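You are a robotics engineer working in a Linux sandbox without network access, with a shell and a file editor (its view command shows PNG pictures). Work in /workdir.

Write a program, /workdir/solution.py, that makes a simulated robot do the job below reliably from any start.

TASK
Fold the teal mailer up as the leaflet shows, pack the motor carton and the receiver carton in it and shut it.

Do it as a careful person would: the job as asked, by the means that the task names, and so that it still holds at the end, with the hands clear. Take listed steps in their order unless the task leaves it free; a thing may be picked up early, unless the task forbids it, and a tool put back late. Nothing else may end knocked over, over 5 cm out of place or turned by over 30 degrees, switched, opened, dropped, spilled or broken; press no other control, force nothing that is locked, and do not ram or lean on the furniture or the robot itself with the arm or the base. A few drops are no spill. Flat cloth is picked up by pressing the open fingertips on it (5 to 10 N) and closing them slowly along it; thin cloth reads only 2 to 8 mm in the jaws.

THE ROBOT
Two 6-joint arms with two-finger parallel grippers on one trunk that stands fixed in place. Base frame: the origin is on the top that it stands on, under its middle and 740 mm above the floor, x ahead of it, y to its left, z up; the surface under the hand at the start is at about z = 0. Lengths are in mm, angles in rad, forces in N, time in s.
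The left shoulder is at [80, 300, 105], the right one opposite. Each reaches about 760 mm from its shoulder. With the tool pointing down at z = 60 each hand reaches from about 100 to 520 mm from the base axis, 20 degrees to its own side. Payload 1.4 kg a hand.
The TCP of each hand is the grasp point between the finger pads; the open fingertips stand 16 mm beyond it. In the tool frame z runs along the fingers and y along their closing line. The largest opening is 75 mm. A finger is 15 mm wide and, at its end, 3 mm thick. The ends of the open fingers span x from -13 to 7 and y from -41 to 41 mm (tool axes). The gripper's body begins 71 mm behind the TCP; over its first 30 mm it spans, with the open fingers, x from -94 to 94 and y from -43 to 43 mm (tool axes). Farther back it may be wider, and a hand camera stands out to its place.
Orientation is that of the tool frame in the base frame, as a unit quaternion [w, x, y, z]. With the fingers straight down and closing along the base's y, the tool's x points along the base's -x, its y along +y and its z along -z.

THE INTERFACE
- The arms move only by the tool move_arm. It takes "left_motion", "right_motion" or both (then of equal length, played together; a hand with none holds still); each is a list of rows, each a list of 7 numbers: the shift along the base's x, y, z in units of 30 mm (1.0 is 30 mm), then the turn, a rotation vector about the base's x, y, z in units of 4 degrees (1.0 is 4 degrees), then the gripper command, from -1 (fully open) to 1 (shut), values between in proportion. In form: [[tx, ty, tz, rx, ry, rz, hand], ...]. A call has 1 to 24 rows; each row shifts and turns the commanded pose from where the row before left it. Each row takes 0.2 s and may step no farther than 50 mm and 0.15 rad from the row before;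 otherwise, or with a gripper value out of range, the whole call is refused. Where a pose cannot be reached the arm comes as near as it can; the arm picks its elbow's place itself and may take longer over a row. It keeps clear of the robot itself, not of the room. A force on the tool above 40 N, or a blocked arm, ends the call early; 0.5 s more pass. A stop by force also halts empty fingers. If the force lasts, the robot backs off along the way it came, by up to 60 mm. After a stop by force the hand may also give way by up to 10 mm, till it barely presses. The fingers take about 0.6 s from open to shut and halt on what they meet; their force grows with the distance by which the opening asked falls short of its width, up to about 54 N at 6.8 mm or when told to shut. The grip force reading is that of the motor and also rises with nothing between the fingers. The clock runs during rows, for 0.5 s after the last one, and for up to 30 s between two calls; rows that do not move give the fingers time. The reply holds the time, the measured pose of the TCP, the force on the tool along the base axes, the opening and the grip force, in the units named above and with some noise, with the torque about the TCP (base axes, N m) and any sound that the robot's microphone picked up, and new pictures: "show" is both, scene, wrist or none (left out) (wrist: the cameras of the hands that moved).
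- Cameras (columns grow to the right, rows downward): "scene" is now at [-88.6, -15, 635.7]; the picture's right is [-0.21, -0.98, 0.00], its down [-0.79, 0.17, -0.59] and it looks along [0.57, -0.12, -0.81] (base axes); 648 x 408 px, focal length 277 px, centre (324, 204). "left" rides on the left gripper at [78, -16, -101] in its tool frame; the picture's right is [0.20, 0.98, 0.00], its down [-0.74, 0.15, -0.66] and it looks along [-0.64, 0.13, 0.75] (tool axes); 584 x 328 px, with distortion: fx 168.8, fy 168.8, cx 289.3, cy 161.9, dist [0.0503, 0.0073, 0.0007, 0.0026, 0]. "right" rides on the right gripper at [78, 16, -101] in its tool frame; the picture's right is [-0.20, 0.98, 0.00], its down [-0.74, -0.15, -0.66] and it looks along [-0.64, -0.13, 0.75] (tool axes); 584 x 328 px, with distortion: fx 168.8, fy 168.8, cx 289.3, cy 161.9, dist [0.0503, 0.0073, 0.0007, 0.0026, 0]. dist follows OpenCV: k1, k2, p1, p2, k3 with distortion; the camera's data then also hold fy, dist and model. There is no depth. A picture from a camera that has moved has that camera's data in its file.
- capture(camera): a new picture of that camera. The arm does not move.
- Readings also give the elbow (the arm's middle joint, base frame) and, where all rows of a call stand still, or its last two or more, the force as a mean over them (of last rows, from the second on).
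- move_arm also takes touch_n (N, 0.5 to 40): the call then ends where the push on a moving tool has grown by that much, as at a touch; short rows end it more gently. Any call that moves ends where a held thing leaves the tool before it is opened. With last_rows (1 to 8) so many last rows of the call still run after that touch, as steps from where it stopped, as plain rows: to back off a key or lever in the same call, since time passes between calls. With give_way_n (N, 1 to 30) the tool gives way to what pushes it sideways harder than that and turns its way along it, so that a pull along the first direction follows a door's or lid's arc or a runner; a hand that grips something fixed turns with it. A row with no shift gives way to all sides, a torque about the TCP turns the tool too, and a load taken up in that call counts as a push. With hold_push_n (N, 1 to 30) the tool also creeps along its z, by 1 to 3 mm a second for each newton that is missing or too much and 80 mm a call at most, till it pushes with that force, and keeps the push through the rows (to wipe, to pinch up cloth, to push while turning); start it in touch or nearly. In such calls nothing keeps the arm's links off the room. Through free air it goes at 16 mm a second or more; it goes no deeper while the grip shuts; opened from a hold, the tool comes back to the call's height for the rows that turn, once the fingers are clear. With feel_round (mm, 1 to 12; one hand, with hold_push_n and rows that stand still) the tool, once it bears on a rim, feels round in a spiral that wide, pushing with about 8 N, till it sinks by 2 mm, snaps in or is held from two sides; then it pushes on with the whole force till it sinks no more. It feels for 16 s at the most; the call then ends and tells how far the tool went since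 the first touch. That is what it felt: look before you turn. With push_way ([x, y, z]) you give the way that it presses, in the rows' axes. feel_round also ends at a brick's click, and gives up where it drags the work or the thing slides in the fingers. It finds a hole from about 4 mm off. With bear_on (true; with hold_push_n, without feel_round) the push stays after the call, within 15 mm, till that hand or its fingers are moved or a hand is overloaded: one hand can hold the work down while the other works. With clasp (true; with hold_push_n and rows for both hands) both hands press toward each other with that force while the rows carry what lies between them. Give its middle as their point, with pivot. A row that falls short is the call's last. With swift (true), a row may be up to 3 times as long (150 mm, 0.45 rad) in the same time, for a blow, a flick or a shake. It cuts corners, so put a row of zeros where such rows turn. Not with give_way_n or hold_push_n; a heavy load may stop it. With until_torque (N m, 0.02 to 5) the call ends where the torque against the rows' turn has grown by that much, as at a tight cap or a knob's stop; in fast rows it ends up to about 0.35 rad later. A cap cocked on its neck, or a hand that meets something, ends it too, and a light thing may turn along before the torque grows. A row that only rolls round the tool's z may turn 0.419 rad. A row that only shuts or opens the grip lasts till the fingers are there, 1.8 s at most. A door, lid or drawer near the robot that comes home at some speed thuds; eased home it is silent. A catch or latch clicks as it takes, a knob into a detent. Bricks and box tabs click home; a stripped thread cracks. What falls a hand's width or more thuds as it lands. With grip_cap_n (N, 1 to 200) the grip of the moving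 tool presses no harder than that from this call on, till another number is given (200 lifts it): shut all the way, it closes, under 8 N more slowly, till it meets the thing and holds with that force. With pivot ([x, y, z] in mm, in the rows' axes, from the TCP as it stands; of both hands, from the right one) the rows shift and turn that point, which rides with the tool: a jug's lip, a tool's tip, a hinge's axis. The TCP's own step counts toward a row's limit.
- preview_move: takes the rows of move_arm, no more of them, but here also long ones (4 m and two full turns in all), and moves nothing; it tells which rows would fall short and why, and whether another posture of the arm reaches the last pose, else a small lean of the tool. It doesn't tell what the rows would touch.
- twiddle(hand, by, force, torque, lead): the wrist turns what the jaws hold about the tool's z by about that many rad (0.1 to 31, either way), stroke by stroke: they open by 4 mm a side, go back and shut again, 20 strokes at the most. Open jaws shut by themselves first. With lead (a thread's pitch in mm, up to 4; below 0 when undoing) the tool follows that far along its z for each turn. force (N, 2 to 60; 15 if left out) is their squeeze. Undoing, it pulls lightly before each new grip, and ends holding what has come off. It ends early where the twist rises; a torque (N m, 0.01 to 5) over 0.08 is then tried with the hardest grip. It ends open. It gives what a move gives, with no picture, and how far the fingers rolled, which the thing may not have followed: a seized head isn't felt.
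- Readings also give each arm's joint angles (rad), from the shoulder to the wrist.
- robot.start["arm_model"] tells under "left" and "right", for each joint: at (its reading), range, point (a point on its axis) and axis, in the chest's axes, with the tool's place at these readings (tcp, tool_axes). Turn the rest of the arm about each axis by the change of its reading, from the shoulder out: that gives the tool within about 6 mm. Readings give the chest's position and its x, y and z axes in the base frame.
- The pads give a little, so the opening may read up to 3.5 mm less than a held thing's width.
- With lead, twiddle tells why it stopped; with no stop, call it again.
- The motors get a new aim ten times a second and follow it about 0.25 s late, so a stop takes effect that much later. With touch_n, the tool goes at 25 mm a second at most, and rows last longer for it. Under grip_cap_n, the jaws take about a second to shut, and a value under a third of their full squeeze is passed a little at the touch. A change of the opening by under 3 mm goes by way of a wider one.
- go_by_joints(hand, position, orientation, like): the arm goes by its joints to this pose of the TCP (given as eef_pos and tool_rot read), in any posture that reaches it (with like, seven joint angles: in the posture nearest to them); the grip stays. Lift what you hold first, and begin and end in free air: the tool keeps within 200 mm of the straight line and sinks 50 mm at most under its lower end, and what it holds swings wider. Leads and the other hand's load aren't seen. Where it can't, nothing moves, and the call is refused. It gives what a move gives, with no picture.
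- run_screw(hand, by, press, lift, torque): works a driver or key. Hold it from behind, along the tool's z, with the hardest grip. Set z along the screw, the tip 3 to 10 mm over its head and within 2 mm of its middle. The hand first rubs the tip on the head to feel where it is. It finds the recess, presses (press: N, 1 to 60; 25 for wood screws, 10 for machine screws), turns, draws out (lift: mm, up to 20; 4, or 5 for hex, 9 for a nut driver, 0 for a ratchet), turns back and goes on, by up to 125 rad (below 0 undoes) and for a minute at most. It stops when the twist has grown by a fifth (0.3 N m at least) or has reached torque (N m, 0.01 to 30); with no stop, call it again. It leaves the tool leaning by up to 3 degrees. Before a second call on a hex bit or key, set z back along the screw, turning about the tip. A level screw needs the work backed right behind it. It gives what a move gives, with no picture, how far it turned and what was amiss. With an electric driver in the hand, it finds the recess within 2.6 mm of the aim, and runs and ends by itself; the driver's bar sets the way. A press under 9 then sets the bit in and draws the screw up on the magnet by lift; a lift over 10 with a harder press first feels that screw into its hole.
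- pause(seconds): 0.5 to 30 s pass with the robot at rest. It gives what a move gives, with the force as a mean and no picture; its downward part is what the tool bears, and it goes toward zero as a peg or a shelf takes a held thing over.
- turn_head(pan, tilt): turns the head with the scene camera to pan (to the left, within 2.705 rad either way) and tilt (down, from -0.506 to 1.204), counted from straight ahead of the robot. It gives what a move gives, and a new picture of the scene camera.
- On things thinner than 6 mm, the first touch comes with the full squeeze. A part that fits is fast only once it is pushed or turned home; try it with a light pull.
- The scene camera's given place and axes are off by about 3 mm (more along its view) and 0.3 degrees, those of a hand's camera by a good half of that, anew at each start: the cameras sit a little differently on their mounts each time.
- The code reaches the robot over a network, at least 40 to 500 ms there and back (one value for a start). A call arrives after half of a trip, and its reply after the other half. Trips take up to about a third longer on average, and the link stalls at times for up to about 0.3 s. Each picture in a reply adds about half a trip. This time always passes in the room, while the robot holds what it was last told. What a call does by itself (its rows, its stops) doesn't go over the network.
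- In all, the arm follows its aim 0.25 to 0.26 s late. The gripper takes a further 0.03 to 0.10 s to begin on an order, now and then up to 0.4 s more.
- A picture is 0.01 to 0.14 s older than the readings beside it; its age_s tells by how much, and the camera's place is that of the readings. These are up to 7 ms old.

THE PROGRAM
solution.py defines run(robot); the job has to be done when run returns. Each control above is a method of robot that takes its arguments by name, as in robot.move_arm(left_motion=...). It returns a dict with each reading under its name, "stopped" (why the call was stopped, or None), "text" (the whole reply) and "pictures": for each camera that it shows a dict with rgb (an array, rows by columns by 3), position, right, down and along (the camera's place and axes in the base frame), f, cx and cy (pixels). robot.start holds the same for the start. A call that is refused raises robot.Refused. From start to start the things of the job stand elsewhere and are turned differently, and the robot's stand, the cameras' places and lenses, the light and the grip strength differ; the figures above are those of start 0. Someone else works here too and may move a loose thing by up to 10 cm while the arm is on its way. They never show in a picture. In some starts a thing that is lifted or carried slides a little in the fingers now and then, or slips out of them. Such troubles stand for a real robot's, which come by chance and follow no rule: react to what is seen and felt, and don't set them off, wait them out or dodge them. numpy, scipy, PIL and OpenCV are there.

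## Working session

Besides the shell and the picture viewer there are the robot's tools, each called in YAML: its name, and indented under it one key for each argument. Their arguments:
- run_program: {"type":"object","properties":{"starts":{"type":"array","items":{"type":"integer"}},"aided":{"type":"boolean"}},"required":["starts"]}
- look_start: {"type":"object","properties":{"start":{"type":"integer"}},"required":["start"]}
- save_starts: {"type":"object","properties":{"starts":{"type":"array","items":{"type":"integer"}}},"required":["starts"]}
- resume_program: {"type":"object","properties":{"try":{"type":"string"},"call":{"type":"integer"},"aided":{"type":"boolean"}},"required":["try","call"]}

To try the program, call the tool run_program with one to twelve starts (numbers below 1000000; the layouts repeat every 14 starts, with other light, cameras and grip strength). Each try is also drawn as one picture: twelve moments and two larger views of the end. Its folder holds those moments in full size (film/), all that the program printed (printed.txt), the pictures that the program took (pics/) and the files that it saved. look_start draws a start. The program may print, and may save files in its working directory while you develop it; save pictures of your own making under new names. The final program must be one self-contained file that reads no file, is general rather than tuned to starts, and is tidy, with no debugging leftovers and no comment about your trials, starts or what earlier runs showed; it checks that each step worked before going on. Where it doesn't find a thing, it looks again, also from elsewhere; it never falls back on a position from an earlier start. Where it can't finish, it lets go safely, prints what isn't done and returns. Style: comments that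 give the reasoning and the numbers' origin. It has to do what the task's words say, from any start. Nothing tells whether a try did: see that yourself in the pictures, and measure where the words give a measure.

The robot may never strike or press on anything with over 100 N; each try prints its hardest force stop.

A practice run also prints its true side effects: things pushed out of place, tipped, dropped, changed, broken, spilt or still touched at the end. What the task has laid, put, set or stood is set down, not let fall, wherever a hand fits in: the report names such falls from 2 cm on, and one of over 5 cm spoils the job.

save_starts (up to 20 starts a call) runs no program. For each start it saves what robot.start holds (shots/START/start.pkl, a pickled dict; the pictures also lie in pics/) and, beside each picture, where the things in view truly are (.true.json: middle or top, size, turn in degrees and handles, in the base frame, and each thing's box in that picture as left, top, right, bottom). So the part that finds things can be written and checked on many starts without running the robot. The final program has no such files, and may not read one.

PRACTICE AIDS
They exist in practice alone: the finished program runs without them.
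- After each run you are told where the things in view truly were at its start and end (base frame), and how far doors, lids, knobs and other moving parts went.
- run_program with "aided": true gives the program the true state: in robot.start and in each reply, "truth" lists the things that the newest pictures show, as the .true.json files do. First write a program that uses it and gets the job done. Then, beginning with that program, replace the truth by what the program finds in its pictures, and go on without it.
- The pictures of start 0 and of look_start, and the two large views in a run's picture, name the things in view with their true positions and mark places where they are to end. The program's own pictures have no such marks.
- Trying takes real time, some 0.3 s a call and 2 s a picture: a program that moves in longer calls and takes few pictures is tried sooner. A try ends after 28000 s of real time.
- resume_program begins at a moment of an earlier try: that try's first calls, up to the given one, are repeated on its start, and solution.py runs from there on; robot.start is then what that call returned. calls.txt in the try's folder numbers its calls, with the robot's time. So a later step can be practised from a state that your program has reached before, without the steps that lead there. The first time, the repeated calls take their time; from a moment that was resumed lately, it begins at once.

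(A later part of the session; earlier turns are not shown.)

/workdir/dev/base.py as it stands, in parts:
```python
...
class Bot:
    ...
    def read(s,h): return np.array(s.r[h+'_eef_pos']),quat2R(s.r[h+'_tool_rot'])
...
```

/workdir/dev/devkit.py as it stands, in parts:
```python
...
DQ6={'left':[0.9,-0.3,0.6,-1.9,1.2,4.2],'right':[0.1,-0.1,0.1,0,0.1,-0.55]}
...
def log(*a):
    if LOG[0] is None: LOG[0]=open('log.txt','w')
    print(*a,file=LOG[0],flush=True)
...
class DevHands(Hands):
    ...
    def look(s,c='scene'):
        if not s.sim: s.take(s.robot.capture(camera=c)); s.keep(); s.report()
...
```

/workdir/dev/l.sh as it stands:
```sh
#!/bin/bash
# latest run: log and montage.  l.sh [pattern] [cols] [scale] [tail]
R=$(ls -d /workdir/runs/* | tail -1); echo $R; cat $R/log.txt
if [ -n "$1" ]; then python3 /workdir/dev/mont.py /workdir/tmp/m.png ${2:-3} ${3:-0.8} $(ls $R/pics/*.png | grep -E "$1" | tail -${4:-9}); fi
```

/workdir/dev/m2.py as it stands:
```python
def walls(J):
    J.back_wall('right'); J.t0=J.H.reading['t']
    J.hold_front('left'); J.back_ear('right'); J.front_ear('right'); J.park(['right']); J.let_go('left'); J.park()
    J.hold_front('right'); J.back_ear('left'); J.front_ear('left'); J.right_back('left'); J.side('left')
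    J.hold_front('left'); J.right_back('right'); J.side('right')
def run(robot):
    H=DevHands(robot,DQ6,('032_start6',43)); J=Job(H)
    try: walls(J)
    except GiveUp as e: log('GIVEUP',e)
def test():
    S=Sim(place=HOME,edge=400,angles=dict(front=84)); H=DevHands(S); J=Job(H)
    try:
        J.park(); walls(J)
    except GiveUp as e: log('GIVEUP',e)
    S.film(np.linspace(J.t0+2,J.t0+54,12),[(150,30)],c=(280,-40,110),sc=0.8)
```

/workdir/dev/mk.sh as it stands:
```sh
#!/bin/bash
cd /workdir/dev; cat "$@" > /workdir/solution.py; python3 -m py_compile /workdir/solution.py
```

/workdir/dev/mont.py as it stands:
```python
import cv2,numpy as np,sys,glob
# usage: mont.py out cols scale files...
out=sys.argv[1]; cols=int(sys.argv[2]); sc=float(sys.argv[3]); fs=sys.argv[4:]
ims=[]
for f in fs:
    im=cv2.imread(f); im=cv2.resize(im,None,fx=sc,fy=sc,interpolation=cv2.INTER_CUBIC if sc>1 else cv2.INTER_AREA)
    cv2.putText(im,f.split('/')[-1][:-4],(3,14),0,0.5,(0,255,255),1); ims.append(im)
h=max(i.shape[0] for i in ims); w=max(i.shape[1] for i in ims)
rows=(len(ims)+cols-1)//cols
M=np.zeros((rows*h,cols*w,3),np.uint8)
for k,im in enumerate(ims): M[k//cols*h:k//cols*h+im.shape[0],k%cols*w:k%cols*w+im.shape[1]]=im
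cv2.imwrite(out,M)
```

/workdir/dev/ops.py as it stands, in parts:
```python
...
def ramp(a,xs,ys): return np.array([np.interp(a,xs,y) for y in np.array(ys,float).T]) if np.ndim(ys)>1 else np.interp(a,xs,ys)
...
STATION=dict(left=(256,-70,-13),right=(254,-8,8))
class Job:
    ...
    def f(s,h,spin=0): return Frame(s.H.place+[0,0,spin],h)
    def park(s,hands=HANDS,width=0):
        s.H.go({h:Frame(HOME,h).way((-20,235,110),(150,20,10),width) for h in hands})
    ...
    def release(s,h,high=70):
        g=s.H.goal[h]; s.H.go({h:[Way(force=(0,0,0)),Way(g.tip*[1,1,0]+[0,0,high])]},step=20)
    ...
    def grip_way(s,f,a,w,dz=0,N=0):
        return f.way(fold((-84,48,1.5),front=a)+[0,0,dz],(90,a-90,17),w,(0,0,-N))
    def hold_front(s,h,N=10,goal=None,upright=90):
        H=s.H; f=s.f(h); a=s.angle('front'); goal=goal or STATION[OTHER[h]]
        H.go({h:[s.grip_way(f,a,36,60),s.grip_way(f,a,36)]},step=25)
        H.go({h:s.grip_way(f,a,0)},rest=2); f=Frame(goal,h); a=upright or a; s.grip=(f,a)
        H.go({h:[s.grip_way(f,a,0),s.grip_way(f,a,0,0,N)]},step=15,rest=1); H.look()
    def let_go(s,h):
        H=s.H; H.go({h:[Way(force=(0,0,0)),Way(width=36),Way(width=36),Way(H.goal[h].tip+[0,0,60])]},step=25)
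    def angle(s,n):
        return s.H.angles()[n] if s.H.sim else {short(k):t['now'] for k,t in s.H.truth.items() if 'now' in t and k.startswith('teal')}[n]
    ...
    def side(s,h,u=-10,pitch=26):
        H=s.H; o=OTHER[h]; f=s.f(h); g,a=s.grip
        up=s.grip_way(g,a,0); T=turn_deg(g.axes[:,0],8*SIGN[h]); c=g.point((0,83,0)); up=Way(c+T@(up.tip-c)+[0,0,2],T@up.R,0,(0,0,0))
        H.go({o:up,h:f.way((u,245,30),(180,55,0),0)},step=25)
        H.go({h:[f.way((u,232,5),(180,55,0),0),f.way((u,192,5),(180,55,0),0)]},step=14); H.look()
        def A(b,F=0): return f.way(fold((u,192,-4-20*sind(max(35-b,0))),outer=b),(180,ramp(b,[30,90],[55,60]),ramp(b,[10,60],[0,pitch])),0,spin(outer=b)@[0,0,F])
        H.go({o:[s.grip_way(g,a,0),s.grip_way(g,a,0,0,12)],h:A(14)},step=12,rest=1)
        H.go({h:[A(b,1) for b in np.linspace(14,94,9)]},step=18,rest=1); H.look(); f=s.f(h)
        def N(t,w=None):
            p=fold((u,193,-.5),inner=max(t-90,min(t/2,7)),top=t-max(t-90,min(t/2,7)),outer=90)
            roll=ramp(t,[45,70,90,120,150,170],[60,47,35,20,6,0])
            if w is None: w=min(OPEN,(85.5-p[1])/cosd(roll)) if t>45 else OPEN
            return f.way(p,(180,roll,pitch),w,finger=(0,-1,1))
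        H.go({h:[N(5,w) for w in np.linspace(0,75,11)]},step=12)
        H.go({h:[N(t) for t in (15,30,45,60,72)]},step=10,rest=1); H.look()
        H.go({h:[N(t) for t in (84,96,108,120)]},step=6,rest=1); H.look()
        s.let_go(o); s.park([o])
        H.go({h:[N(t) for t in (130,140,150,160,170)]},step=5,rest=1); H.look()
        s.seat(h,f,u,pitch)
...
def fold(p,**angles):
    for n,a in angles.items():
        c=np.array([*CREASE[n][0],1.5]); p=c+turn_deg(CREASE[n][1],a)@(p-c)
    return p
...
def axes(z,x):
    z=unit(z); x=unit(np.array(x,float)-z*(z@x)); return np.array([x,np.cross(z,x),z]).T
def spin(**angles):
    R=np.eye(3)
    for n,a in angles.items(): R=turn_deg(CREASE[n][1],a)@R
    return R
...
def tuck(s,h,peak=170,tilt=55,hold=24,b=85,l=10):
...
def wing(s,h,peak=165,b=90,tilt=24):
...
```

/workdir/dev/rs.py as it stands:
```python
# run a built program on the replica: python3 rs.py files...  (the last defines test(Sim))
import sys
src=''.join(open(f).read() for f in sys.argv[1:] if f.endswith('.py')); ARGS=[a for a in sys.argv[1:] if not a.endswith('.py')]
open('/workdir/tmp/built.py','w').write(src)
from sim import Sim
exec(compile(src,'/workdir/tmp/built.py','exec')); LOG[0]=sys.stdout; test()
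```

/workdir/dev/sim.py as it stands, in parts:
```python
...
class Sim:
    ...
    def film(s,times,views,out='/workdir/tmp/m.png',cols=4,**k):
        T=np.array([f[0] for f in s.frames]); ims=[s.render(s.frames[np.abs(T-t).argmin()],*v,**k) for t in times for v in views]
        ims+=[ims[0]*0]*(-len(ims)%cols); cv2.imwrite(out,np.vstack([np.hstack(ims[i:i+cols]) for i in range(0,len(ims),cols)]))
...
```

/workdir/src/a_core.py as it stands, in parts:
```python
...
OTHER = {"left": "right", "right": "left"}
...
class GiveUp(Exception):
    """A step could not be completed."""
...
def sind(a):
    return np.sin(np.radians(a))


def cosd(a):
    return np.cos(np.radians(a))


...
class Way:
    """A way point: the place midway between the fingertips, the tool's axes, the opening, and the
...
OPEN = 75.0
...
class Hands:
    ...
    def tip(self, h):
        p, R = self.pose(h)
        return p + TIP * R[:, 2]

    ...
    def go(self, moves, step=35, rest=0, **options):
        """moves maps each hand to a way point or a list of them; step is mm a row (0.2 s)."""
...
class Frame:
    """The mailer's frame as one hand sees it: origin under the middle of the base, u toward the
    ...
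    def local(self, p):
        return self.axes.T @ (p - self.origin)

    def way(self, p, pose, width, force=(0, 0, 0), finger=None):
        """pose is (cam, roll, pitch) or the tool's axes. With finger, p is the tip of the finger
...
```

```bash
cd /workdir/dev; grep -n '' ../runs/050_start6/log.txt | awk -F: '$1>128' | cut -d: -f2- | cut -c1-130 | grep -v 'tilt 0  $' | tail -110
```

```text
     [255. -73. -14.] tilt 0 Lin=110 
  TEXT ['heard: click']
#119 t305.6 l [-8.6 79.4 12. ] err [-3.8  0.1 -0. ] F [ 0.5  0.3 -8.4] w 9.2
     [254. -73. -14.] tilt 0 Lin=99 Ltop=81 
grip 6.6
#120 t307.2 l [-7.8 78.6 12.3] err [-2.3  0.5  0.3] F [ 0.5  0.1 -0. ] w 9.2
#121 t309.6 l [-14.4  80.8  78.2] err [ 1.1  2.2 -1.8] F [-0.5 -0.2  1.4] w 30.3
#122 t312.0 l [-108.1  270.6  105.2] err [ 0.2  1.8 -4.8] F [-0.3  0.1  1.6] w 0.0
#124 t316.7 l [-52.5  49.1  36.1] err [ 0.5  1.1 -0.2] F [-0.3 -0.1  0.3] w 36.0
#125 t318.4 l [-50.9  48.3  35.5] err [ 0.9  1.1 -0.8] F [-0.4  0.1  0.7] w 2.4
#126 t321.1 l [-47.1  50.3  35.2] err [ 1.4  0.3 -1.3] F [-0.8  0.7 -8.6] w 2.4
     [253. -11.   7.] tilt 1 front=88 
     [253. -11.   7.] tilt 1  
#128 t325.7 r [99.5 83.1 98.7] err [-1.2 -0.9 -2.2] F [-0.8  1.2  0.2] w 0.0
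#129 t328.7 r [ 44.4  85.6 111.5] err [ 5.   1.4 -1.6] F [-0.8 -0.7 -0. ] w 0.0
     [252. -11.   7.] tilt 2 back=91 front=91 lid=5 Rwing=5 
     [252. -11.   7.] tilt 2  
#131 t332.7 r [ 53.8 184.8 111.7] err [-1.  -0.3 -1.8] F [-0.3 -0.  -0.1] w 0.0
     [252. -10.   7.] tilt 2 lid=1 Rwing=1 
     [252. -10.   7.] tilt 2  
#133 t335.4 l [-45.2  52.7  39.8] err [-0.6  3.9 -3.2] F [-0.1  0.1  1.1] w 2.4
#133 t335.4 r [-13.8 252.2  30.5] err [-1.7  1.1  0.5] F [-0.1 -1.9 -1.4] w 0.0
     [249.  -4.   8.] tilt 7  
#134 t337.7 r [-15.5 201.2   6.6] err [-4.1  2.   1.6] F [ 0.3 -4.2 -3.2] w 0.0
     [249.  -3.   8.] tilt 7  
#136 t340.7 l [-46.6  49.1  34.7] err [ 1.3  7.3 -1.8] F [ -0.7  -0.2 -11.9] w 2.4
#136 t340.7 r [-17.8 202.7  11.3] err [-3.4  3.2 -4.2] F [-0.  -3.5 -1.4] w 0.0
     [252.  -2.   8.] tilt 1 Rin=3 Rout=6 Rtop=3 
#137 t345.3 r [-12.6 127.1 100.8] err [16.3 20.  -9.5] F [  0.4 -10.4  -0.1] w 0.0
     [256.  19.  13.] tilt 0 front=88 Rin=7 Rout=61 Rtop=9 
#139 t349.6 r [ -7.  108.3  76.9] err [ 0.7  0.8 -1.9] F [-0.2 -0.1 -0. ] w 75.1
     [254.  26.  12.] tilt 0 Rin=3 Rout=87 Rtop=4 
#140 t353.0 r [-6.7 67.1 59.6] err [ 1.5 -1.1  3.9] F [-0.4  0.5 -0.2] w 68.0
     [254.  25.  12.] tilt 0 Rin=12 Rout=90 Rtop=56 
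#142 t356.5 r [-4.6 62.5 41.5] err [ 3.6 -6.3  6.7] F [ 0.4  0.4 -1.7] w 49.3
     [254.  25.  12.] tilt 0 Rtop=99 
#144 t360.1 l [-48.4  22.1  94.1] err [ 4.   3.1 -2.4] F [-0.9 -0.1  1. ] w 36.4
     [254.  25.  12.] tilt 0 lid=-2 
#145 t362.9 l [ -0.7 195.5 107.3] err [-2.1  1.5 -2.7] F [0.5 0.4 2.4] w 0.0
     [254.  25.  12.] tilt 0 Rbe=92 
#146 t366.3 r [-4.7 75.3 32.9] err [  7.1 -15.2  11.4] F [ 0.9  1.6 -3.7] w 20.4
     [253.  33.  14.] tilt 0 Rin=60 
#148 t368.8 r [-3.2 77.1 35.3] err [  6.4 -15.6   7.3] F [-0.2  2.4 -1. ] w 18.7
     [255.  32.  14.] tilt 1 Rbe=89 Rin=66 Rtop=96 
#149 t371.6 r [-4.8 78.2 30.9] err [  4.7 -14.5  18.9] F [  4.1  -0.  -17.1] w 18.4
     [255.  32.  14.] tilt 0 Rin=69 Rtop=94 
grip 39.1
#150 t373.2 r [-3.5 77.9 32.5] err [  6.  -14.9  20.5] F [ 3.9  0.4 -9.7] w 18.4
#151 t374.8 r [-3.4 78.  35.2] err [  5.9 -13.8   7.2] F [-0.1  2.3 -0.8] w 18.4
     [255.  31.  14.] tilt 1 Rin=71 Rtop=92 
#152 t376.6 r [-4.  78.  35.3] err [  6.3 -13.5   7.3] F [-0.2  2.3 -0.7] w 17.3
     [256.  31.  14.] tilt 1 Rin=75 Rtop=90 
#153 t379.4 r [-5.5 78.7 30.4] err [  3.8 -13.1  18.4] F [  4.   -0.1 -17.1] w 16.7
     [255.  31.  14.] tilt 0 Rin=79 Rtop=87 
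grip 50.4
#154 t381.0 r [-4.1 78.2 32.5] err [  5.3 -13.6  20.5] F [ 4.1  0.3 -9.9] w 16.3
#155 t382.6 r [-3.2 77.9 35.8] err [ 2.  -9.7  7.8] F [ 1.2  1.4 -2.8] w 17.0
     [252.  26.  14.] tilt 1  
#156 t384.2 r [-4.6 78.4 37. ] err [  3.  -10.7   9. ] F [ 1.2  1.4 -3.3] w 15.0
     [254.  28.  14.] tilt 1 Rin=88 Rtop=80 
#157 t387.5 r [-5.2 80.1 29.9] err [ 1.5 -9.2 17.9] F [  4.5  -0.6 -18. ] w 13.6
     [253.  28.  14.] tilt 0 Rin=96 Rtop=75 
grip 27.4
#158 t389.1 r [-4.4 78.6 33. ] err [  2.3 -10.7  21. ] F [  5.   -0.4 -12.1] w 13.6
#159 t390.7 r [-8.5 77.1 23.2] err [-4.1 -3.5 -4.8] F [-0.1  1.2  2.8] w 14.3
     [253.  19.  14.] tilt 3 Rin=103 Rtop=72 
GIVEUP no click
```

View /workdir/tmp/m.png

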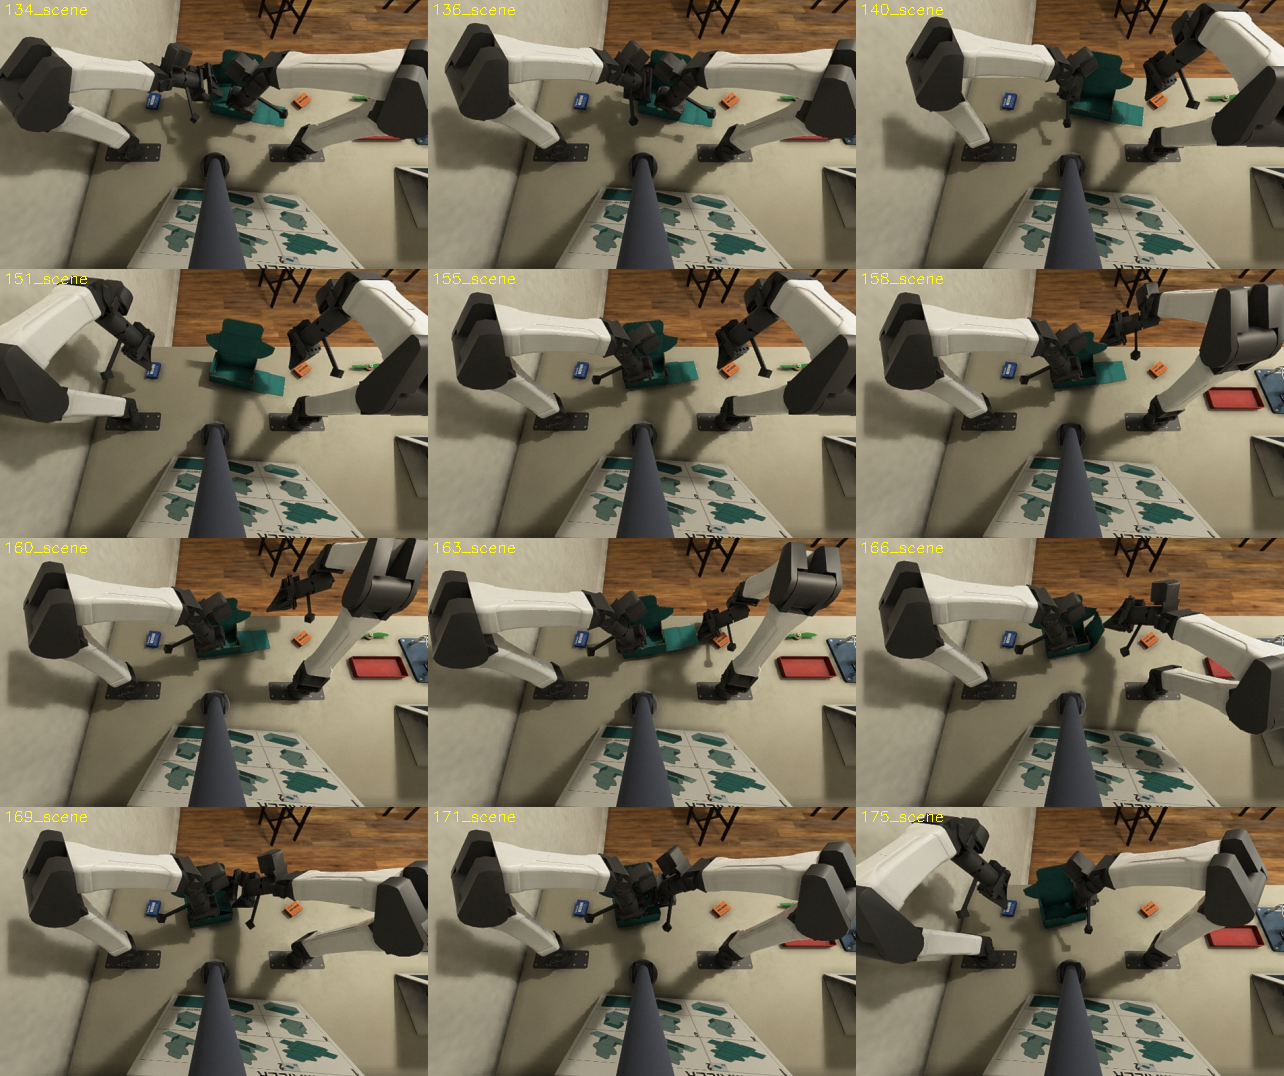

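```bash
cd /workdir/dev; python3 - <<'EOF'
s=open('ops.py').read()
i=s.index("        H.go({o:up,h:"); j=s.index("CREASE=")
s=s[:i]+'''        H.go({o:up,h:f.way((u,232,40),(180,48,0),0)},step=25)
        H.go({h:[f.way((u,228,7),(180,48,0),0),f.way((u,194,6),(180,48,0),0)]},step=14); H.look()
        def A(b,F=0): return f.way(fold((u,194,-4-17*sind(max(42-b,0))),outer=b),(180,ramp(b,[15,90],[48,60]),ramp(b,[10,60],[0,pitch])),0,spin(outer=b)@[0,0,F])
        H.go({o:[s.grip_way(g,a,0),s.grip_way(g,a,0,0,12)],h:A(14)},step=12,rest=1)
        H.go({h:[A(b,1) for b in np.linspace(14,94,9)]},step=18,rest=1); H.look(); f=s.f(h)
        def N(t,w=None,F=0):
            p=fold((u,198,-.5),inner=max(t-90,min(t/2,7)),top=t-max(t-90,min(t/2,7)),outer=90)
            roll=ramp(t,[30,45,70,90,120,150,170],[60,56,42,33,20,6,0])
            if w is None: w=min(OPEN,(85.5-p[1])/cosd(roll)) if t>45 else OPEN
            return f.way(p,(180,roll,pitch),w,(0,0,-F),finger=(0,-1,1))
        H.go({h:[N(5,w) for w in np.linspace(0,75,11)]},step=12)
        H.go({h:[N(t,F=2.2*sind(t)) for t in (15,30,45,60,72,84,96,108,120)]},step=8,rest=1); H.look()
        s.let_go(o); s.park([o])
        H.go({h:[N(t,F=F) for t,F in ((130,3),(140,4),(150,5),(155,5))]},step=5,rest=2); H.look()
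        s.seat(h,s.f(h),u,pitch)
    def seat(s,h,f,u,pitch):
        H=s.H; P=(180,0,pitch)
        for w in(9.1,8.7,9.5):
            H.go({h:f.way((u,80,17),P,w,(0,0,0))},step=3,rest=2); t=H.reading.get('text',''); log('grip',H.reading.get(h+'_grip_force'))
            H.go({h:[f.way((u,80,15),P,w,(0,0,-6)),f.way((u,80,7),P,w,(0,0,-8))]},step=2.5,rest=1); t+=H.reading.get('text',''); log('grip',H.reading.get(h+'_grip_force'))
            H.go({h:Way(force=(0,0,0))},rest=1); v=f.local(H.tip(h))[1]
            if 'click' in t or H.sim: break
            H.go({h:[Way(width=15),f.way((u,80,24),P,15)]},step=8)
        else: raise GiveUp('no click')
        H.go({h:[Way(width=30),Way(width=30),f.way((u-10,v,80),P,30)]},step=20)
        s.park([h]); H.look()
'''+s[j:]
open('ops.py','w').write(s)
s=open('m2.py').read()
i=s.index("def run("); j=s.index("def test(")
s=s[:i]+'''def run(robot):
    H=DevHands(robot,DQ6,('050_start6',131)); J=Job(H)
    try:
        J.grip=(Frame(STATION['right'],'left'),90); H.look(); J.side('right')
    except GiveUp as e: log('GIVEUP',e)
'''+s[j:]
open('m2.py','w').write(s)
EOF
python3 rs.py ../src/a_core.py devkit.py ops.py m2.py > /workdir/tmp/o.txt 2>&1; tail -32 /workdir/tmp/o.txt | cut -c1-170 ; grep -E 'UNREACH|ELBOW|GIVE' /workdir/tmp/o.txt; ./mk.sh ../src/a_core.py devkit.py ops.py m2.py
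```

```text
     [251.   -5.6   7.2] tilt 0 back=84 lid=-0 Rwing=-0 | l_pad/front:60 r_f0/Rwing:0 r_f1/Rwing:0 r_f2/Rwing:1
#66 t159.9 l [-49.3  52.7  42.8] err [ 0.   2.1 -0.2] F [-0.  -0.5 -0.5] w 2.5
#66 t159.9 r [-15.5 231.7  39.8] err [-0.7  0.  -0.2] F [-0.1 -0.3 -0.3] w 0
     [253.7  -5.4   7.8] tilt 9 front=87 | l_pad/front:60
#67 t161.4 r [-14.6 193.1   6. ] err [-0.4 -0.6  0. ] F [0.1 0.7 0.7] w 0
     [253.6  -5.5   7.7] tilt 8  | l_pad/front:60
#68 t162.9 l [-48.9  48.7  32.5] err [-0.2  0.8 -4. ] F [-0.1  0.5 -9.4] w 2.5
#68 t162.9 r [-14.5 192.6  14.5] err [ 1.   1.4 -0.7] F [-0.2 -0.7 -0.2] w 0
     [253.8  -7.8   8.2] tilt 0 front=90 Rout=10 Rtop=6 Rin=5 | l_pad/front:60 r_f1/Rin:1
#69 t166.8 r [-14.4  79.3 109.2] err [-1.2  0.8 -3.1] F [ 0.  -0.9  0.6] w 0
     [253.5  -7.7   8. ] tilt 0 Rout=89 | l_pad/front:60 r_f1/Rin:1 r_pad/Rin:1
#70 t169.3 r [-9.9 99.4 87.3] err [ 1.2 -0.7  3.6] F [ 0.3 -0.7 -1.2] w 75.0
     [254.   -7.2   8.3] tilt 0 Rout=86 Rtop=8 Rin=8 | l_pad/front:60 r_pad/Rin:1
#71 t172.8 r [-10.3  60.3  32.8] err [ 0.5 -0.6  1.3] F [ 0.4 -0.4 -2.9] w 53.9
     [253.9  -6.9   8.4] tilt 0 Rout=91 Rtop=94 Rin=25 | l_pad/front:60 r_pad/Rin:3 r_pad/Rout:6
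#72 t174.7 l [-47.9  46.   99.1] err [ 0.9 -1.2  2.6] F [-0.1 -0.2 -1.4] w 36.0
     [253.9  -6.9   8.4] tilt 0 front=85 Rbe=90 | l_pad/front:60 r_pad/Rin:2
#73 t176.8 l [ -6.  225.7 109.8] err [ 0.3  0.5 -0.2] F [-0.2 -0.3 -0.6] w 0
     [253.9  -6.9   8.4] tilt 0  | r_pad/Rin:2 r_pad/Rout:1
#74 t178.9 r [-12.2  70.2  15.8] err [-2.9 -1.6 -3.8] F [-0.4  1.1 -2.1] w 30.7
     [252.5  -6.2   8.1] tilt 0 Rout=89 Rtop=96 Rin=60 | r_pad/Rin:4 r_pad/Rout:5
#75 t180.2 r [-12.6  79.9  15.8] err [-1.5  1.6 -1.2] F [ 0.1 -0.2  0.2] w 9.4
     [253.3  -7.7   8.5] tilt 1 Rtop=90 Rin=90 | r_pad/Rin:3 r_pad/Rout:3 click R:1
grip None
#76 t181.9 r [-12.7  80.1   4.4] err [-3.1  3.1 -2.6] F [ 0.1 -0.2 -7.4] w 9.4
     [252.4  -9.2   8.2] tilt 0 Rout=91 | r_pad/Rin:4 r_pad/Rout:5 r_pad/base:7
grip None
#77 t182.8 r [-12.7  80.1   4.5] err [-3.1  3.1 -2.5] F [ 0.1 -0.3  0.6] w 9.4
     [252.4  -9.2   8.2] tilt 0  | r_pad/base:8 r_pad/Rin:2 r_pad/Rout:3
#78 t184.3 r [-19.2  85.5  82.8] err [ 1.5 -0.8  2.8] F [ 0.2 -0.1 -1.5] w 30.0
     [253.3  -2.9   7.7] tilt 0  | r_pad/base:3 r_pad/Rin:1
#79 t185.8 r [-71.7 245.3 109.4] err [ 0.2  0.7 -0.6] F [-0.  -0.2 -0.5] w 0
```

resume_program:
  try: "050_start6"
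  call: 131
  aided: true

```text
start 6: the program ran to its end; ended at 377 s after 21 calls; force stops 0; side effects: none; picture: runs/051_start6/film.png
truly, at the start (base frame, mm): teal mailer middle [261.0, -83.0, 2.0], turned 99.0 degrees; motor carton middle [277.0, -357.0, 10.0], turned -53.0 degrees; teal mailer inside top [257.0, -84.0, 3.0], turned 99.0 degrees; receiver carton middle [250.0, 218.0, 9.0], turned -4.0 degrees; teal mailer left inner wall middle [288.0, -262.0, 2.0], turned to -0.0 degrees (shut 90.0, open 0.0); teal mailer left front ear middle [353.0, -171.0, 2.0], turned to -0.0 degrees (shut 90.0, open 0.0); teal mailer left wall top middle [283.0, -229.0, 2.0], turned to -0.0 degrees (shut 90.0, open 0.0); teal mailer left outer wall middle [278.0, -196.0, 2.0], turned to -0.0 degrees (shut 90.0, open 0.0); teal mailer left back ear middle [199.0, -195.0, 2.0], turned to 0.0 degrees (shut 90.0, open 0.0); teal mailer front wall middle [339.0, -71.0, 2.0], turned to 0.0 degrees (shut 90.0, open 0.0); teal mailer right inner wall middle [233.0, 96.0, 2.0], turned to -0.0 degrees (shut 90.0, open 0.0); teal mailer right front ear middle [322.0, 29.0, 2.0], turned to -0.0 degrees (shut 90.0, open 0.0); teal mailer right wall top middle [238.0, 63.0, 2.0], turned to -0.0 degrees (shut 90.0, open 0.0); teal mailer left lid wing middle [120.0, -200.0, 2.0], turned to 0.0 degrees (shut 90.0, open 0.0); teal mailer back wall middle [182.0, -95.0, 2.0], turned to -0.0 degrees (shut 90.0, open 0.0); teal mailer right outer wall middle [243.0, 30.0, 2.0], turned to -0.0 degrees (shut 90.0, open 0.0)
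truly, at the end (base frame, mm): teal mailer middle [255.0, 21.0, 2.0], turned -75.0 degrees; motor carton middle [277.0, -357.0, 10.0], turned -53.0 degrees; teal mailer inside top [259.0, 22.0, 3.0], turned -75.0 degrees; receiver carton middle [274.0, 252.0, 9.0], turned -6.0 degrees; teal mailer left lid wing middle [290.0, 129.0, 109.0], turned to 1.3 degrees (shut 90.0, open 0.0); teal mailer left wall top middle [234.0, 99.0, 63.0], turned to 80.5 degrees (shut 90.0, open 0.0); teal mailer left outer wall middle [233.0, 102.0, 32.0], turned to 89.6 degrees (shut 90.0, open 0.0); teal mailer left back ear middle [264.0, 107.0, 33.0], turned to 89.4 degrees (shut 90.0, open 0.0); teal mailer left inner wall middle [235.0, 95.0, 34.0], turned to 98.7 degrees (shut 90.0, open 0.0); teal mailer left front ear middle [206.0, 91.0, 31.0], turned to 89.4 degrees (shut 90.0, open 0.0); teal mailer lid middle [315.0, 38.0, 109.0], turned to -0.6 degrees (shut 90.0, open 0.0); teal mailer right front ear middle [249.0, -63.0, 31.0], turned to 89.4 degrees (shut 90.0, open 0.0); teal mailer right wall top middle [276.0, -56.0, 63.0], turned to 79.8 degrees (shut 90.0, open 0.0); teal mailer tuck flap middle [324.0, 40.0, 183.0], turned to 1.0 degrees (shut 90.0, open 0.0); teal mailer right outer wall middle [277.0, -59.0, 32.0], turned to 89.6 degrees (shut 90.0, open 0.0); teal mailer back wall middle [306.0, 35.0, 32.0], turned to 83.3 degrees (shut 90.0, open 0.0)
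truly, parts that move: teal mailer left inner wall turns from 90 (shut) to 0 (open) degrees: -0 at the start, -0 to 109.8 on the way, 98.7 at the end; teal mailer left front ear turns from 90 (shut) to 0 (open) degrees: -0 at the start, -13.5 to 166.4 on the way, 89.4 at the end; teal mailer left wall top turns from 90 (shut) to 0 (open) degrees: -0 at the start, -0 to 91.2 on the way, 80.5 at the end; teal mailer left outer wall turns from 90 (shut) to 0 (open) degrees: -0 at the start, -0.1 to 90.4 on the way, 89.6 at the end; teal mailer left back ear turns from 90 (shut) to 0 (open) degrees: 0 at the start, -23.3 to 171.9 on the way, 89.4 at the end; teal mailer front wall turns from 90 (shut) to 0 (open) degrees: 0 at the start, 0 to 92.9 on the way, 87.5 at the end; teal mailer right inner wall turns from 90 (shut) to 0 (open) degrees: -0 at the start, -0 to 109 on the way, 99.4 at the end; teal mailer right front ear turns from 90 (shut) to 0 (open) degrees: -0 at the start, -13.5 to 166 on the way, 89.4 at the end
```

```bash
cd /workdir/dev; ./l.sh scene 3 0.66 6 | cut -c1-220 | grep -v 'tilt 0  $'
```

```text
/workdir/runs/051_start6
     [252. -10.   7.] tilt 2 back=91 front=91 Lbe=89 Lfe=89 Lin=99 Lout=90 Ltop=80 
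#133 t335.4 l [-45.1  52.6  39.9] err [-0.5  3.8 -3.1] F [-0.1  0.   1.1] w 2.4
#133 t335.4 r [-13.1 239.8  39.9] err [-1.2  1.6 -0.1] F [-0.4 -2.5 -2.4] w 0.0
     [249.  -4.   8.] tilt 7 Rfe=89 
#134 t337.6 r [-14.7 203.4   2.9] err [-3.3  2.2 -3.1] F [ 0.1 -1.7 -0.5] w 0.0
     [249.  -3.   8.] tilt 7  
#136 t340.5 l [-47.   48.6  34.9] err [ 0.8  6.8 -1.6] F [ -0.5  -0.3 -12. ] w 2.4
#136 t340.5 r [-16.3 204.4  11.1] err [-1.8  2.8 -4.1] F [ 0.  -1.4 -0.1] w 0.0
     [252.  -2.   8.] tilt 1 Rin=3 Rout=6 Rtop=4 
#137 t345.2 r [-12.3 128.2 102.3] err [ 16.7  20.3 -10. ] F [  0.3 -10.3   0. ] w 0.0
     [256.  20.  13.] tilt 0 front=88 Rbe=93 Rin=8 Rwing=2 Rout=61 Rtop=9 
#139 t349.6 r [-13.6 119.3  81.9] err [ 0.8  0.9 -1.8] F [-0.4  0.   0.2] w 74.8
     [254.  39.  14.] tilt 0 Rin=4 Rout=81 Rtop=5 
#140 t353.9 r [-10.8  73.1  34.4] err [ 1.3 -5.1  2.8] F [-0.1  1.1 -1.9] w 53.7
     [254.  38.  13.] tilt 0 Rin=36 Rout=90 Rtop=91 
#142 t357.4 l [-50.7  12.4  94. ] err [ 3.8  3.2 -2.5] F [-0.8 -0.2  1. ] w 36.4
     [254.  36.  13.] tilt 0 back=83 
#143 t360.2 l [  0.1 184.9 107.8] err [-2.2  1.7 -2.2] F [0.3 0.  1.1] w 0.0
#144 t363.1 r [-16.7  70.4   8.6] err [ -9.1   3.4 -11. ] F [-0.8  1.   0.6] w 30.3
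     [252.  16.  15.] tilt 0 Rbe=90 Rin=68 
  TEXT ['stopped in row 5 (right hand): the held thing left the tool; the commanded pose is now the measured one']
#147 t367.2 r [-16.2  80.8  12.4] err [-5.   0.1 -4.6] F [0.3 0.3 1.9] w 9.2
     [253.  17.  15.] tilt 1 Rin=109 Rtop=71 
grip 8.6
  TEXT ['heard: click']
#148 t369.7 r [-16.2  80.8   6.2] err [-9.   3.2 -0.8] F [  2.   -0.4 -10.5] w 9.2
     [250.  13.  15.] tilt 0 Rin=100 Rtop=80 
grip 9.2
#149 t371.3 r [-15.9  81.4   8.2] err [ 0.5 -1.2  1.2] F [ 0.5 -0.1 -0.8] w 9.2
     [256.  20.  16.] tilt 2  
#150 t373.7 r [-22.7  83.6  79.7] err [ 1.5  0.7 -0.3] F [-0.2 -0.2  1. ] w 30.3
#151 t375.9 r [-111.3  255.6  108.7] err [-1.3 -0.6 -1.3] F [0.2 0.6 1.7] w 0.0
```

```bash
cd /workdir/dev; cat >> ops.py <<'EOF'
TRAY=dict(lid=0,front=86,back=83,**{s+n:90 for s in 'LR' for n in('fe','be','out','top','in')})
def shut(s,h,back=89,v=15,lean=18):
    H=s.H; f=s.f(h); o=OTHER[h]; g=s.f(o); b0=s.angle('back'); l0=s.angle('lid')
    P=(180,35,15)
    H.go({o:[g.way((-10,110,100),P,0),g.way((-5,81,72),P,0)]},step=25)
    H.go({o:[g.way((-5,81,64),P,0),g.way((-5,81,64),P,0,(0,0,-14))]},step=5,rest=1)
    def W(l,b=back,w=OPEN,F=0,out=0,up=0):
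        A=dict(lid=l,back=b); p=fold((110+62,v,-1-out),**A)+[0,0,up]
        return f.way(p,(90,0,lean),w,spin(**A)@[0,0,F],finger=(1,0,0))
    def gap(l,t):
        p=fold((172,v,-1),lid=l,back=back); a,b=(fold((203.5+r,v,0),tuck=t,lid=l,back=back) for r in(0,55))
        return p[0]-(a+(b-a)*(p[2]-a[2])/(b[2]-a[2]))[0]
    w0=W(l0,b0,out=9,up=45)
    H.go({h:[Way(w0.tip+f.axes@[0,120,0],w0.R,OPEN),w0,W(l0,b0,out=9)]},step=25)
    H.go({h:[W(l0,b0)]+[W(l,F=2.5) for l in np.linspace(8,40,5)]},step=12,rest=1); H.look()
    H.go({h:[W(40,w=w,F=2.5) for w in np.linspace(OPEN,gap(40,118),5)]},step=12,rest=1); H.look()
    H.go({h:[W(l,w=gap(l,118),F=2.5) for l in np.linspace(40,68,8)]},step=5,rest=1); H.look()
    H.go({h:[W(68,w=60,F=2.5)]*2+[W(l,w=60,F=3) for l in np.linspace(68,91,5)]+[W(91,w=60,F=10)]},step=5,rest=2); H.look()
    H.go({h:[W(91,w=60),W(91,w=60,up=50)]},step=8); s.release(o,110); s.park(); H.look()
Job.shut=shut
EOF
cat > m1.py <<'EOF'
def flaps(J):
    J.hold_front('right',2,(240,-50,8),86); J.let_go('right'); J.park(); J.t0=J.H.reading['t']
    J.tuck('right'); J.park(); J.t1=J.H.reading['t']
    J.hold_front('left',10,(245,-10,-12),90); J.wing('right'); J.park(['right']); J.let_go('left'); J.park()
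    J.hold_front('right',10,(245,-60,6),90); J.wing('left'); J.park(['left']); J.let_go('right'); J.park(); J.t2=J.H.reading['t']
    J.shut('right')
def run(robot):
    H=DevHands(robot,DQ6,('051_start6',152)); J=Job(H)
    try:
        H.look(); flaps(J); H.look()
    except GiveUp as e: log('GIVEUP',e)
def test():
    S=Sim(place=(255,21,15),edge=400,angles=TRAY); H=DevHands(S); J=Job(H)
    try:
        J.park(); flaps(J)
    except GiveUp as e: log('GIVEUP',e)
    S.film(np.linspace(J.t2+4,J.t2+22,12),[(100,10)],c=(250,-60,110),sc=1.1,hide=('left',))
EOF
python3 rs.py ../src/a_core.py devkit.py ops.py m1.py > /workdir/tmp/o.txt 2>&1; grep -v '^#' /workdir/tmp/o.txt | cut -c1-190
```

```text
     [255.  21.  15.] tilt 0 front=84 back=83 Lfe=89 Lbe=89 Lout=90 Ltop=90 Lin=90 Rfe=89 Rbe=89 Rout=90 Rtop=90 Rin=90 | click L:1 click R:1
     [255.  21.  15.] tilt 0  | 
     [254.3  21.1  15.1] tilt 0  | r_pad/front:60
     [237.7 -52.1   7.9] tilt 0 front=86 | r_pad/front:60
     [237.6 -52.1   7.9] tilt 0 front=84 | r_pad/front:60
     [237.6 -52.1   7.9] tilt 0  | 
     [237.3 -52.1   8. ] tilt 0  | l_pad/lid:32 l_pad/Lwing:29
     [240.4 -51.2   7.7] tilt 0 back=90 lid=4 | l_pad/lid:41 l_pad/Lwing:29
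     [245.  -50.8   8. ] tilt 1  | l_pad/lid:41 l_pad/Lwing:29
     [235.4 -51.7   5.3] tilt 0 lid=5 tuck=115 | l_pad/lid:48 l_pad/Lwing:29 r_f1/tuck:2 r_f0/tuck:1 r_pad/tuck:4 l_f2/Lwing:2
     [240.  -51.6   8.1] tilt 0 back=87 lid=8 tuck=168 | l_pad/lid:49 l_pad/Lwing:29 r_pad/tuck:4 r_pad/lid:5
     [244.8 -50.9   8.1] tilt 0 back=92 lid=4 tuck=95 | l_pad/lid:49 l_pad/Lwing:29 r_pad/tuck:2
     [249.6 -51.1   8.4] tilt 0 back=83 lid=0 | l_pad/lid:41 l_pad/Lwing:29
     [249.6 -51.1   8.4] tilt 0  | 
     [247.9 -51.8   8.3] tilt 0  | l_pad/front:60
     [244.3  -7.5 -11.4] tilt 0 front=90 | l_pad/front:60
     [244.1  -7.4 -11.5] tilt 0  | l_pad/front:60
     [241.1  -6.  -12.8] tilt 0 back=90 tuck=98 Rwing=104 | l_pad/front:60 r_f1/Rwing:2 l_rail/tuck:2 r_pad/Rwing:3
     [246.1   3.1  -8.6] tilt 0 back=88 Rwing=159 | l_rail/tuck:1 l_pad/front:60 r_pad/Rwing:4 r_pad/lid:6 r_f2/tuck:3
     [243.3   2.3 -10.4] tilt 0 back=83 tuck=95 Rwing=90 | l_pad/front:60 r_f2/tuck:1 r_pad/Rwing:4 r_pad/lid:1 r_f2/lid:0
     [243.2   2.3 -10.5] tilt 0  | l_pad/front:60
     [242.1   1.5 -11.1] tilt 0 front=85 | l_pad/front:60
     [242.1   1.5 -11.1] tilt 0  | 
     [241.    1.7 -11.2] tilt 0  | r_pad/front:60
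     [244.4 -61.5   5.4] tilt 0 front=90 | r_pad/front:60
     [244.1 -61.6   5.6] tilt 0  | r_pad/front:60
     [241.3 -62.4   6.8] tilt 0 back=90 tuck=97 Lwing=104 | r_pad/front:60 l_f1/Lwing:2 r_rail/tuck:2 l_pad/Lwing:3
     [244.9 -71.7   2.8] tilt 0 tuck=96 Lwing=159 | l_pad/Lwing:4 r_rail/tuck:1 r_pad/front:60 l_pad/lid:7 l_f2/tuck:4
     [242.4 -70.6   4.4] tilt 0 back=83 Lwing=90 | l_pad/lid:1 l_pad/Lwing:4 r_pad/front:60
     [242.2 -70.6   4.6] tilt 0  | r_pad/front:60
     [241.4 -69.9   5.1] tilt 0 front=85 | r_pad/front:60
     [241.4 -69.9   5.1] tilt 0  | 
  ELBOW left 358 2.37
     [241.7 -70.2   5.1] tilt 0  | l_pad/Ltop:15
     [241.7 -70.5   5.1] tilt 0 Lfe=91 | l_pad/Ltop:15 l_pad/Lout:10
     [241.7 -70.7   5. ] tilt 0 back=92 lid=35 | l_pad/Ltop:11 l_pad/Lout:10 r_pad/lid:3
     [236.7 -73.9   1.5] tilt 0 tuck=119 | l_pad/Ltop:12 l_pad/Lout:8 r_pad/lid:5 r_pad/tuck:2
     [236.7 -73.9   1.5] tilt 0 lid=58 | l_pad/Ltop:13 l_pad/Lout:3 r_pad/tuck:8 r_pad/lid:12
     [236.7 -74.    1.5] tilt 0 lid=91 tuck=95 | l_pad/Ltop:14 l_pad/Lout:6 r_pad/lid:9
     [236.6 -74.1   1.5] tilt 0 lid=51 | l_pad/Lout:15 l_pad/Ltop:14 r_pad/lid:9
     [236.8 -74.9   1.5] tilt 0 back=87 Lfe=89 | l_pad/Lout:15 r_pad/lid:0
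  ELBOW left 345 2.24
     [234.9 -82.5   3.9] tilt 0  | r_pad/lid:2
```

View /workdir/tmp/m.png

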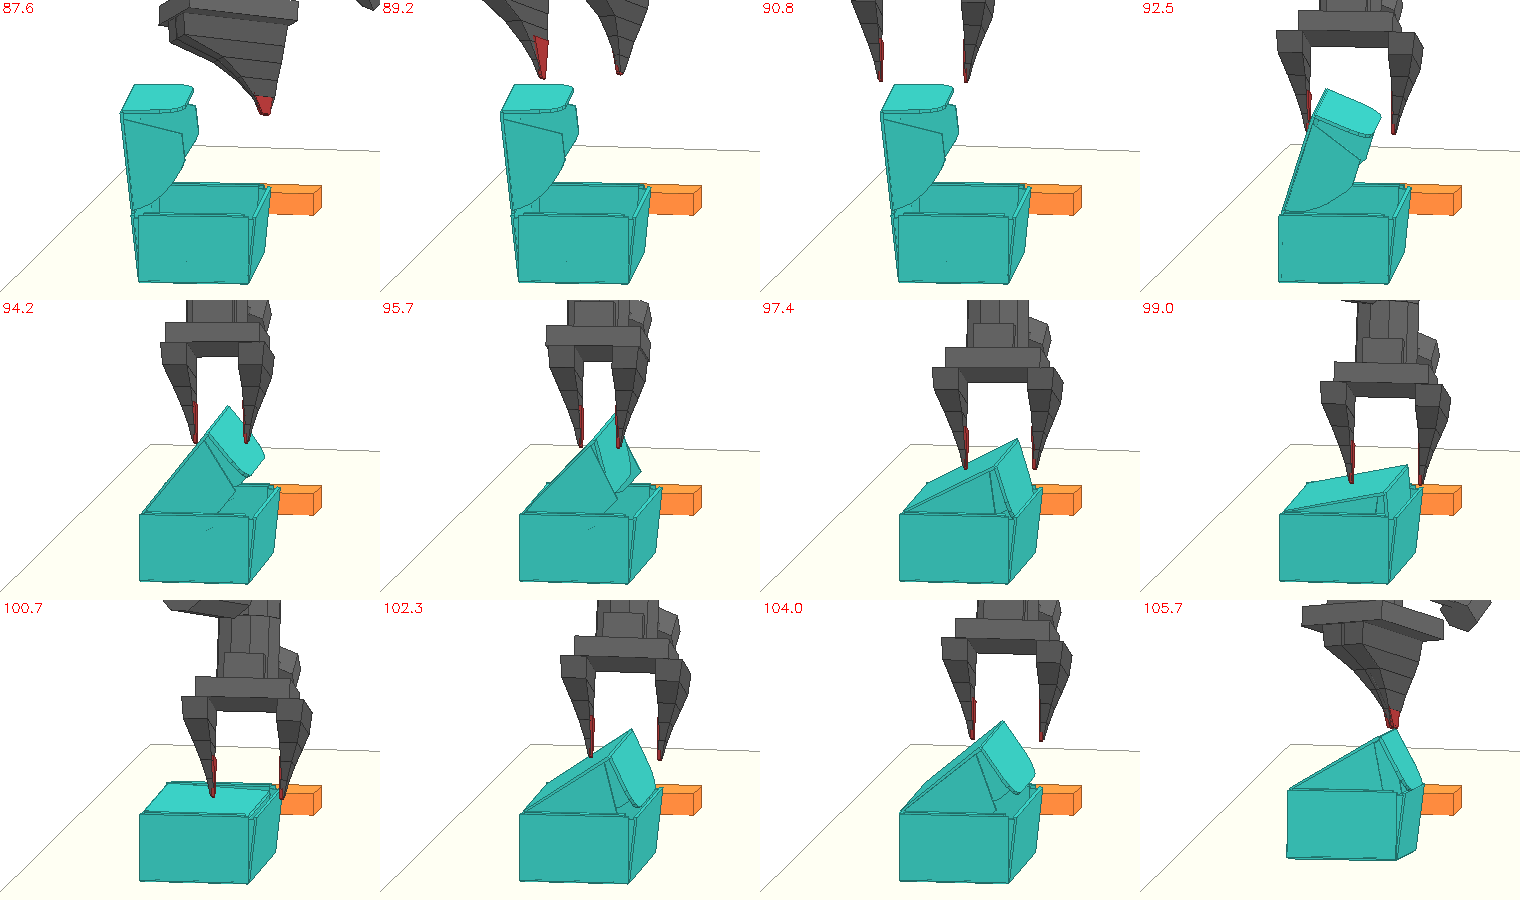

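```bash
cd /workdir/dev; sed -i 's/P=(180,35,15)/P=(180,24,12)/; s/g.way((-10,110,100),P,0)/g.way((-10,95,95),P,0)/; s/,118)/,113)/g; s/W(91,w=60,up=50)\]},step=8); s.release(o,110); s.park(); H.look()/W(91,w=60,up=50)]},step=8); H.look(); H.go({h:W(91,w=60,up=110)}); s.release(o,110); s.park(); H.look()/' ops.py; python3 rs.py ../src/a_core.py devkit.py ops.py m1.py > /workdir/tmp/o.txt 2>&1; grep -v '^#' /workdir/tmp/o.txt | cut -c1-190 | tail -13;  ./mk.sh ../src/a_core.py devkit.py ops.py m1.py
```

```text
     [242.2 -70.6   4.6] tilt 0  | r_pad/front:60
     [241.4 -69.9   5.1] tilt 0 front=85 | r_pad/front:60
     [241.4 -69.9   5.1] tilt 0  | 
     [241.4 -69.9   5.1] tilt 0  | l_pad/Ltop:15
     [241.4 -70.    5.1] tilt 0  | l_pad/Ltop:17 l_pad/Lout:6
     [241.3 -70.1   5.1] tilt 0 back=92 lid=34 | l_pad/Ltop:14 l_pad/Lout:5 r_pad/lid:3
     [236.4 -73.3   1.6] tilt 0 lid=36 tuck=115 | l_pad/Ltop:13 l_pad/Lout:4 r_pad/lid:5 r_pad/tuck:2
     [236.4 -73.3   1.6] tilt 0 lid=60 tuck=117 | l_pad/Ltop:13 l_pad/Lout:3 r_pad/tuck:6 r_pad/lid:11
     [236.4 -73.3   1.6] tilt 0 lid=91 tuck=95 | l_pad/Ltop:14 l_pad/Lout:3 r_pad/lid:9
     [236.4 -73.4   1.6] tilt 0 lid=51 | l_pad/Ltop:15 l_pad/Lout:3 r_pad/lid:9
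     [236.4 -73.4   1.6] tilt 0  | l_pad/Ltop:14 l_pad/Lout:3
     [236.3 -73.5   1.6] tilt 0 back=86 | l_pad/Ltop:14 l_pad/Lout:3
     [236.3 -73.5   1.6] tilt 0 back=84 | 
```

resume_program:
  try: "051_start6"
  call: 152
  aided: true

```text
start 6: the program ran to its end; ended at 528 s after 60 calls; force stops 0; side effects: spares box flap is still touched; picture: runs/052_start6/film.png
truly, at the start (base frame, mm): teal mailer middle [261.0, -83.0, 2.0], turned 99.0 degrees; motor carton middle [277.0, -357.0, 10.0], turned -53.0 degrees; teal mailer inside top [257.0, -84.0, 3.0], turned 99.0 degrees; receiver carton middle [250.0, 218.0, 9.0], turned -4.0 degrees; teal mailer left inner wall middle [288.0, -262.0, 2.0], turned to -0.0 degrees (shut 90.0, open 0.0); teal mailer left front ear middle [353.0, -171.0, 2.0], turned to -0.0 degrees (shut 90.0, open 0.0); teal mailer left wall top middle [283.0, -229.0, 2.0], turned to -0.0 degrees (shut 90.0, open 0.0); teal mailer left outer wall middle [278.0, -196.0, 2.0], turned to -0.0 degrees (shut 90.0, open 0.0); teal mailer left back ear middle [199.0, -195.0, 2.0], turned to 0.0 degrees (shut 90.0, open 0.0); teal mailer front wall middle [339.0, -71.0, 2.0], turned to 0.0 degrees (shut 90.0, open 0.0); teal mailer right inner wall middle [233.0, 96.0, 2.0], turned to -0.0 degrees (shut 90.0, open 0.0); teal mailer right front ear middle [322.0, 29.0, 2.0], turned to -0.0 degrees (shut 90.0, open 0.0); teal mailer right wall top middle [238.0, 63.0, 2.0], turned to -0.0 degrees (shut 90.0, open 0.0); teal mailer left lid wing middle [120.0, -200.0, 2.0], turned to 0.0 degrees (shut 90.0, open 0.0); teal mailer back wall middle [182.0, -95.0, 2.0], turned to -0.0 degrees (shut 90.0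, open 0.0); teal mailer right outer wall middle [243.0, 30.0, 2.0], turned to -0.0 degrees (shut 90.0, open 0.0)
truly, at the end (base frame, mm): teal mailer middle [259.0, -256.0, 4.0], turned -145.0 degrees; motor carton middle [277.0, -357.0, 10.0], turned -53.0 degrees; teal mailer inside top [262.0, -259.0, 6.0], turned -145.0 degrees; receiver carton middle [274.0, 252.0, 9.0], turned -6.0 degrees; teal mailer tuck flap middle [243.0, -226.0, 113.0], turned to -98.1 degrees (shut 90.0, open 0.0); teal mailer lid middle [262.0, -256.0, 76.0], turned to 75.0 degrees (shut 90.0, open 0.0); teal mailer right wall top middle [195.0, -300.0, 68.0], turned to 80.0 degrees (shut 90.0, open 0.0); teal mailer right lid wing middle [199.0, -293.0, 57.0], turned to 90.0 degrees (shut 90.0, open 0.0); teal mailer front wall middle [232.0, -215.0, 34.0], turned to 89.9 degrees (shut 90.0, open 0.0); teal mailer right inner wall middle [197.0, -299.0, 39.0], turned to 99.3 degrees (shut 90.0, open 0.0); teal mailer right outer wall middle [191.0, -303.0, 37.0], turned to 89.6 degrees (shut 90.0, open 0.0); teal mailer right back ear middle [210.0, -323.0, 35.0], turned to 89.4 degrees (shut 90.0, open 0.0); teal mailer back wall middle [288.0, -295.0, 35.0], turned to 91.3 degrees (shut 90.0, open 0.0); teal mailer left lid wing middle [318.0, -211.0, 52.0], turned to 89.3 degrees (shut 90.0, open 0.0); teal mailer left wall top middle [327.0, -209.0, 63.0], turned to 80.3 degrees (shut 90.0, open 0.0); teal mailer left inner wall middle [323.0, -212.0, 34.0], turned to 98.9 degrees (shut 90.0, open 0.0)
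truly, parts that move: teal mailer left inner wall turns from 90 (shut) to 0 (open) degrees: -0 at the start, -0 to 98.9 on the way, 98.9 at the end; teal mailer left front ear turns from 90 (shut) to 0 (open) degrees: -0 at the start, -0 to -0 on the way, -0 at the end; teal mailer left wall top turns from 90 (shut) to 0 (open) degrees: -0 at the start, -0 to 80.5 on the way, 80.3 at the end; teal mailer left outer wall turns from 90 (shut) to 0 (open) degrees: -0 at the start, -0 to 89.6 on the way, 89.6 at the end; teal mailer left back ear turns from 90 (shut) to 0 (open) degrees: 0 at the start, 0 to 89.4 on the way, 89.4 at the end; teal mailer front wall turns from 90 (shut) to 0 (open) degrees: 0 at the start, 0 to 90.8 on the way, 89.9 at the end; teal mailer right inner wall turns from 90 (shut) to 0 (open) degrees: -0 at the start, -0 to 109 on the way, 99.3 at the end; teal mailer right front ear turns from 90 (shut) to 0 (open) degrees: -0 at the start, -0 to 90 on the way, 89.4 at the end
```

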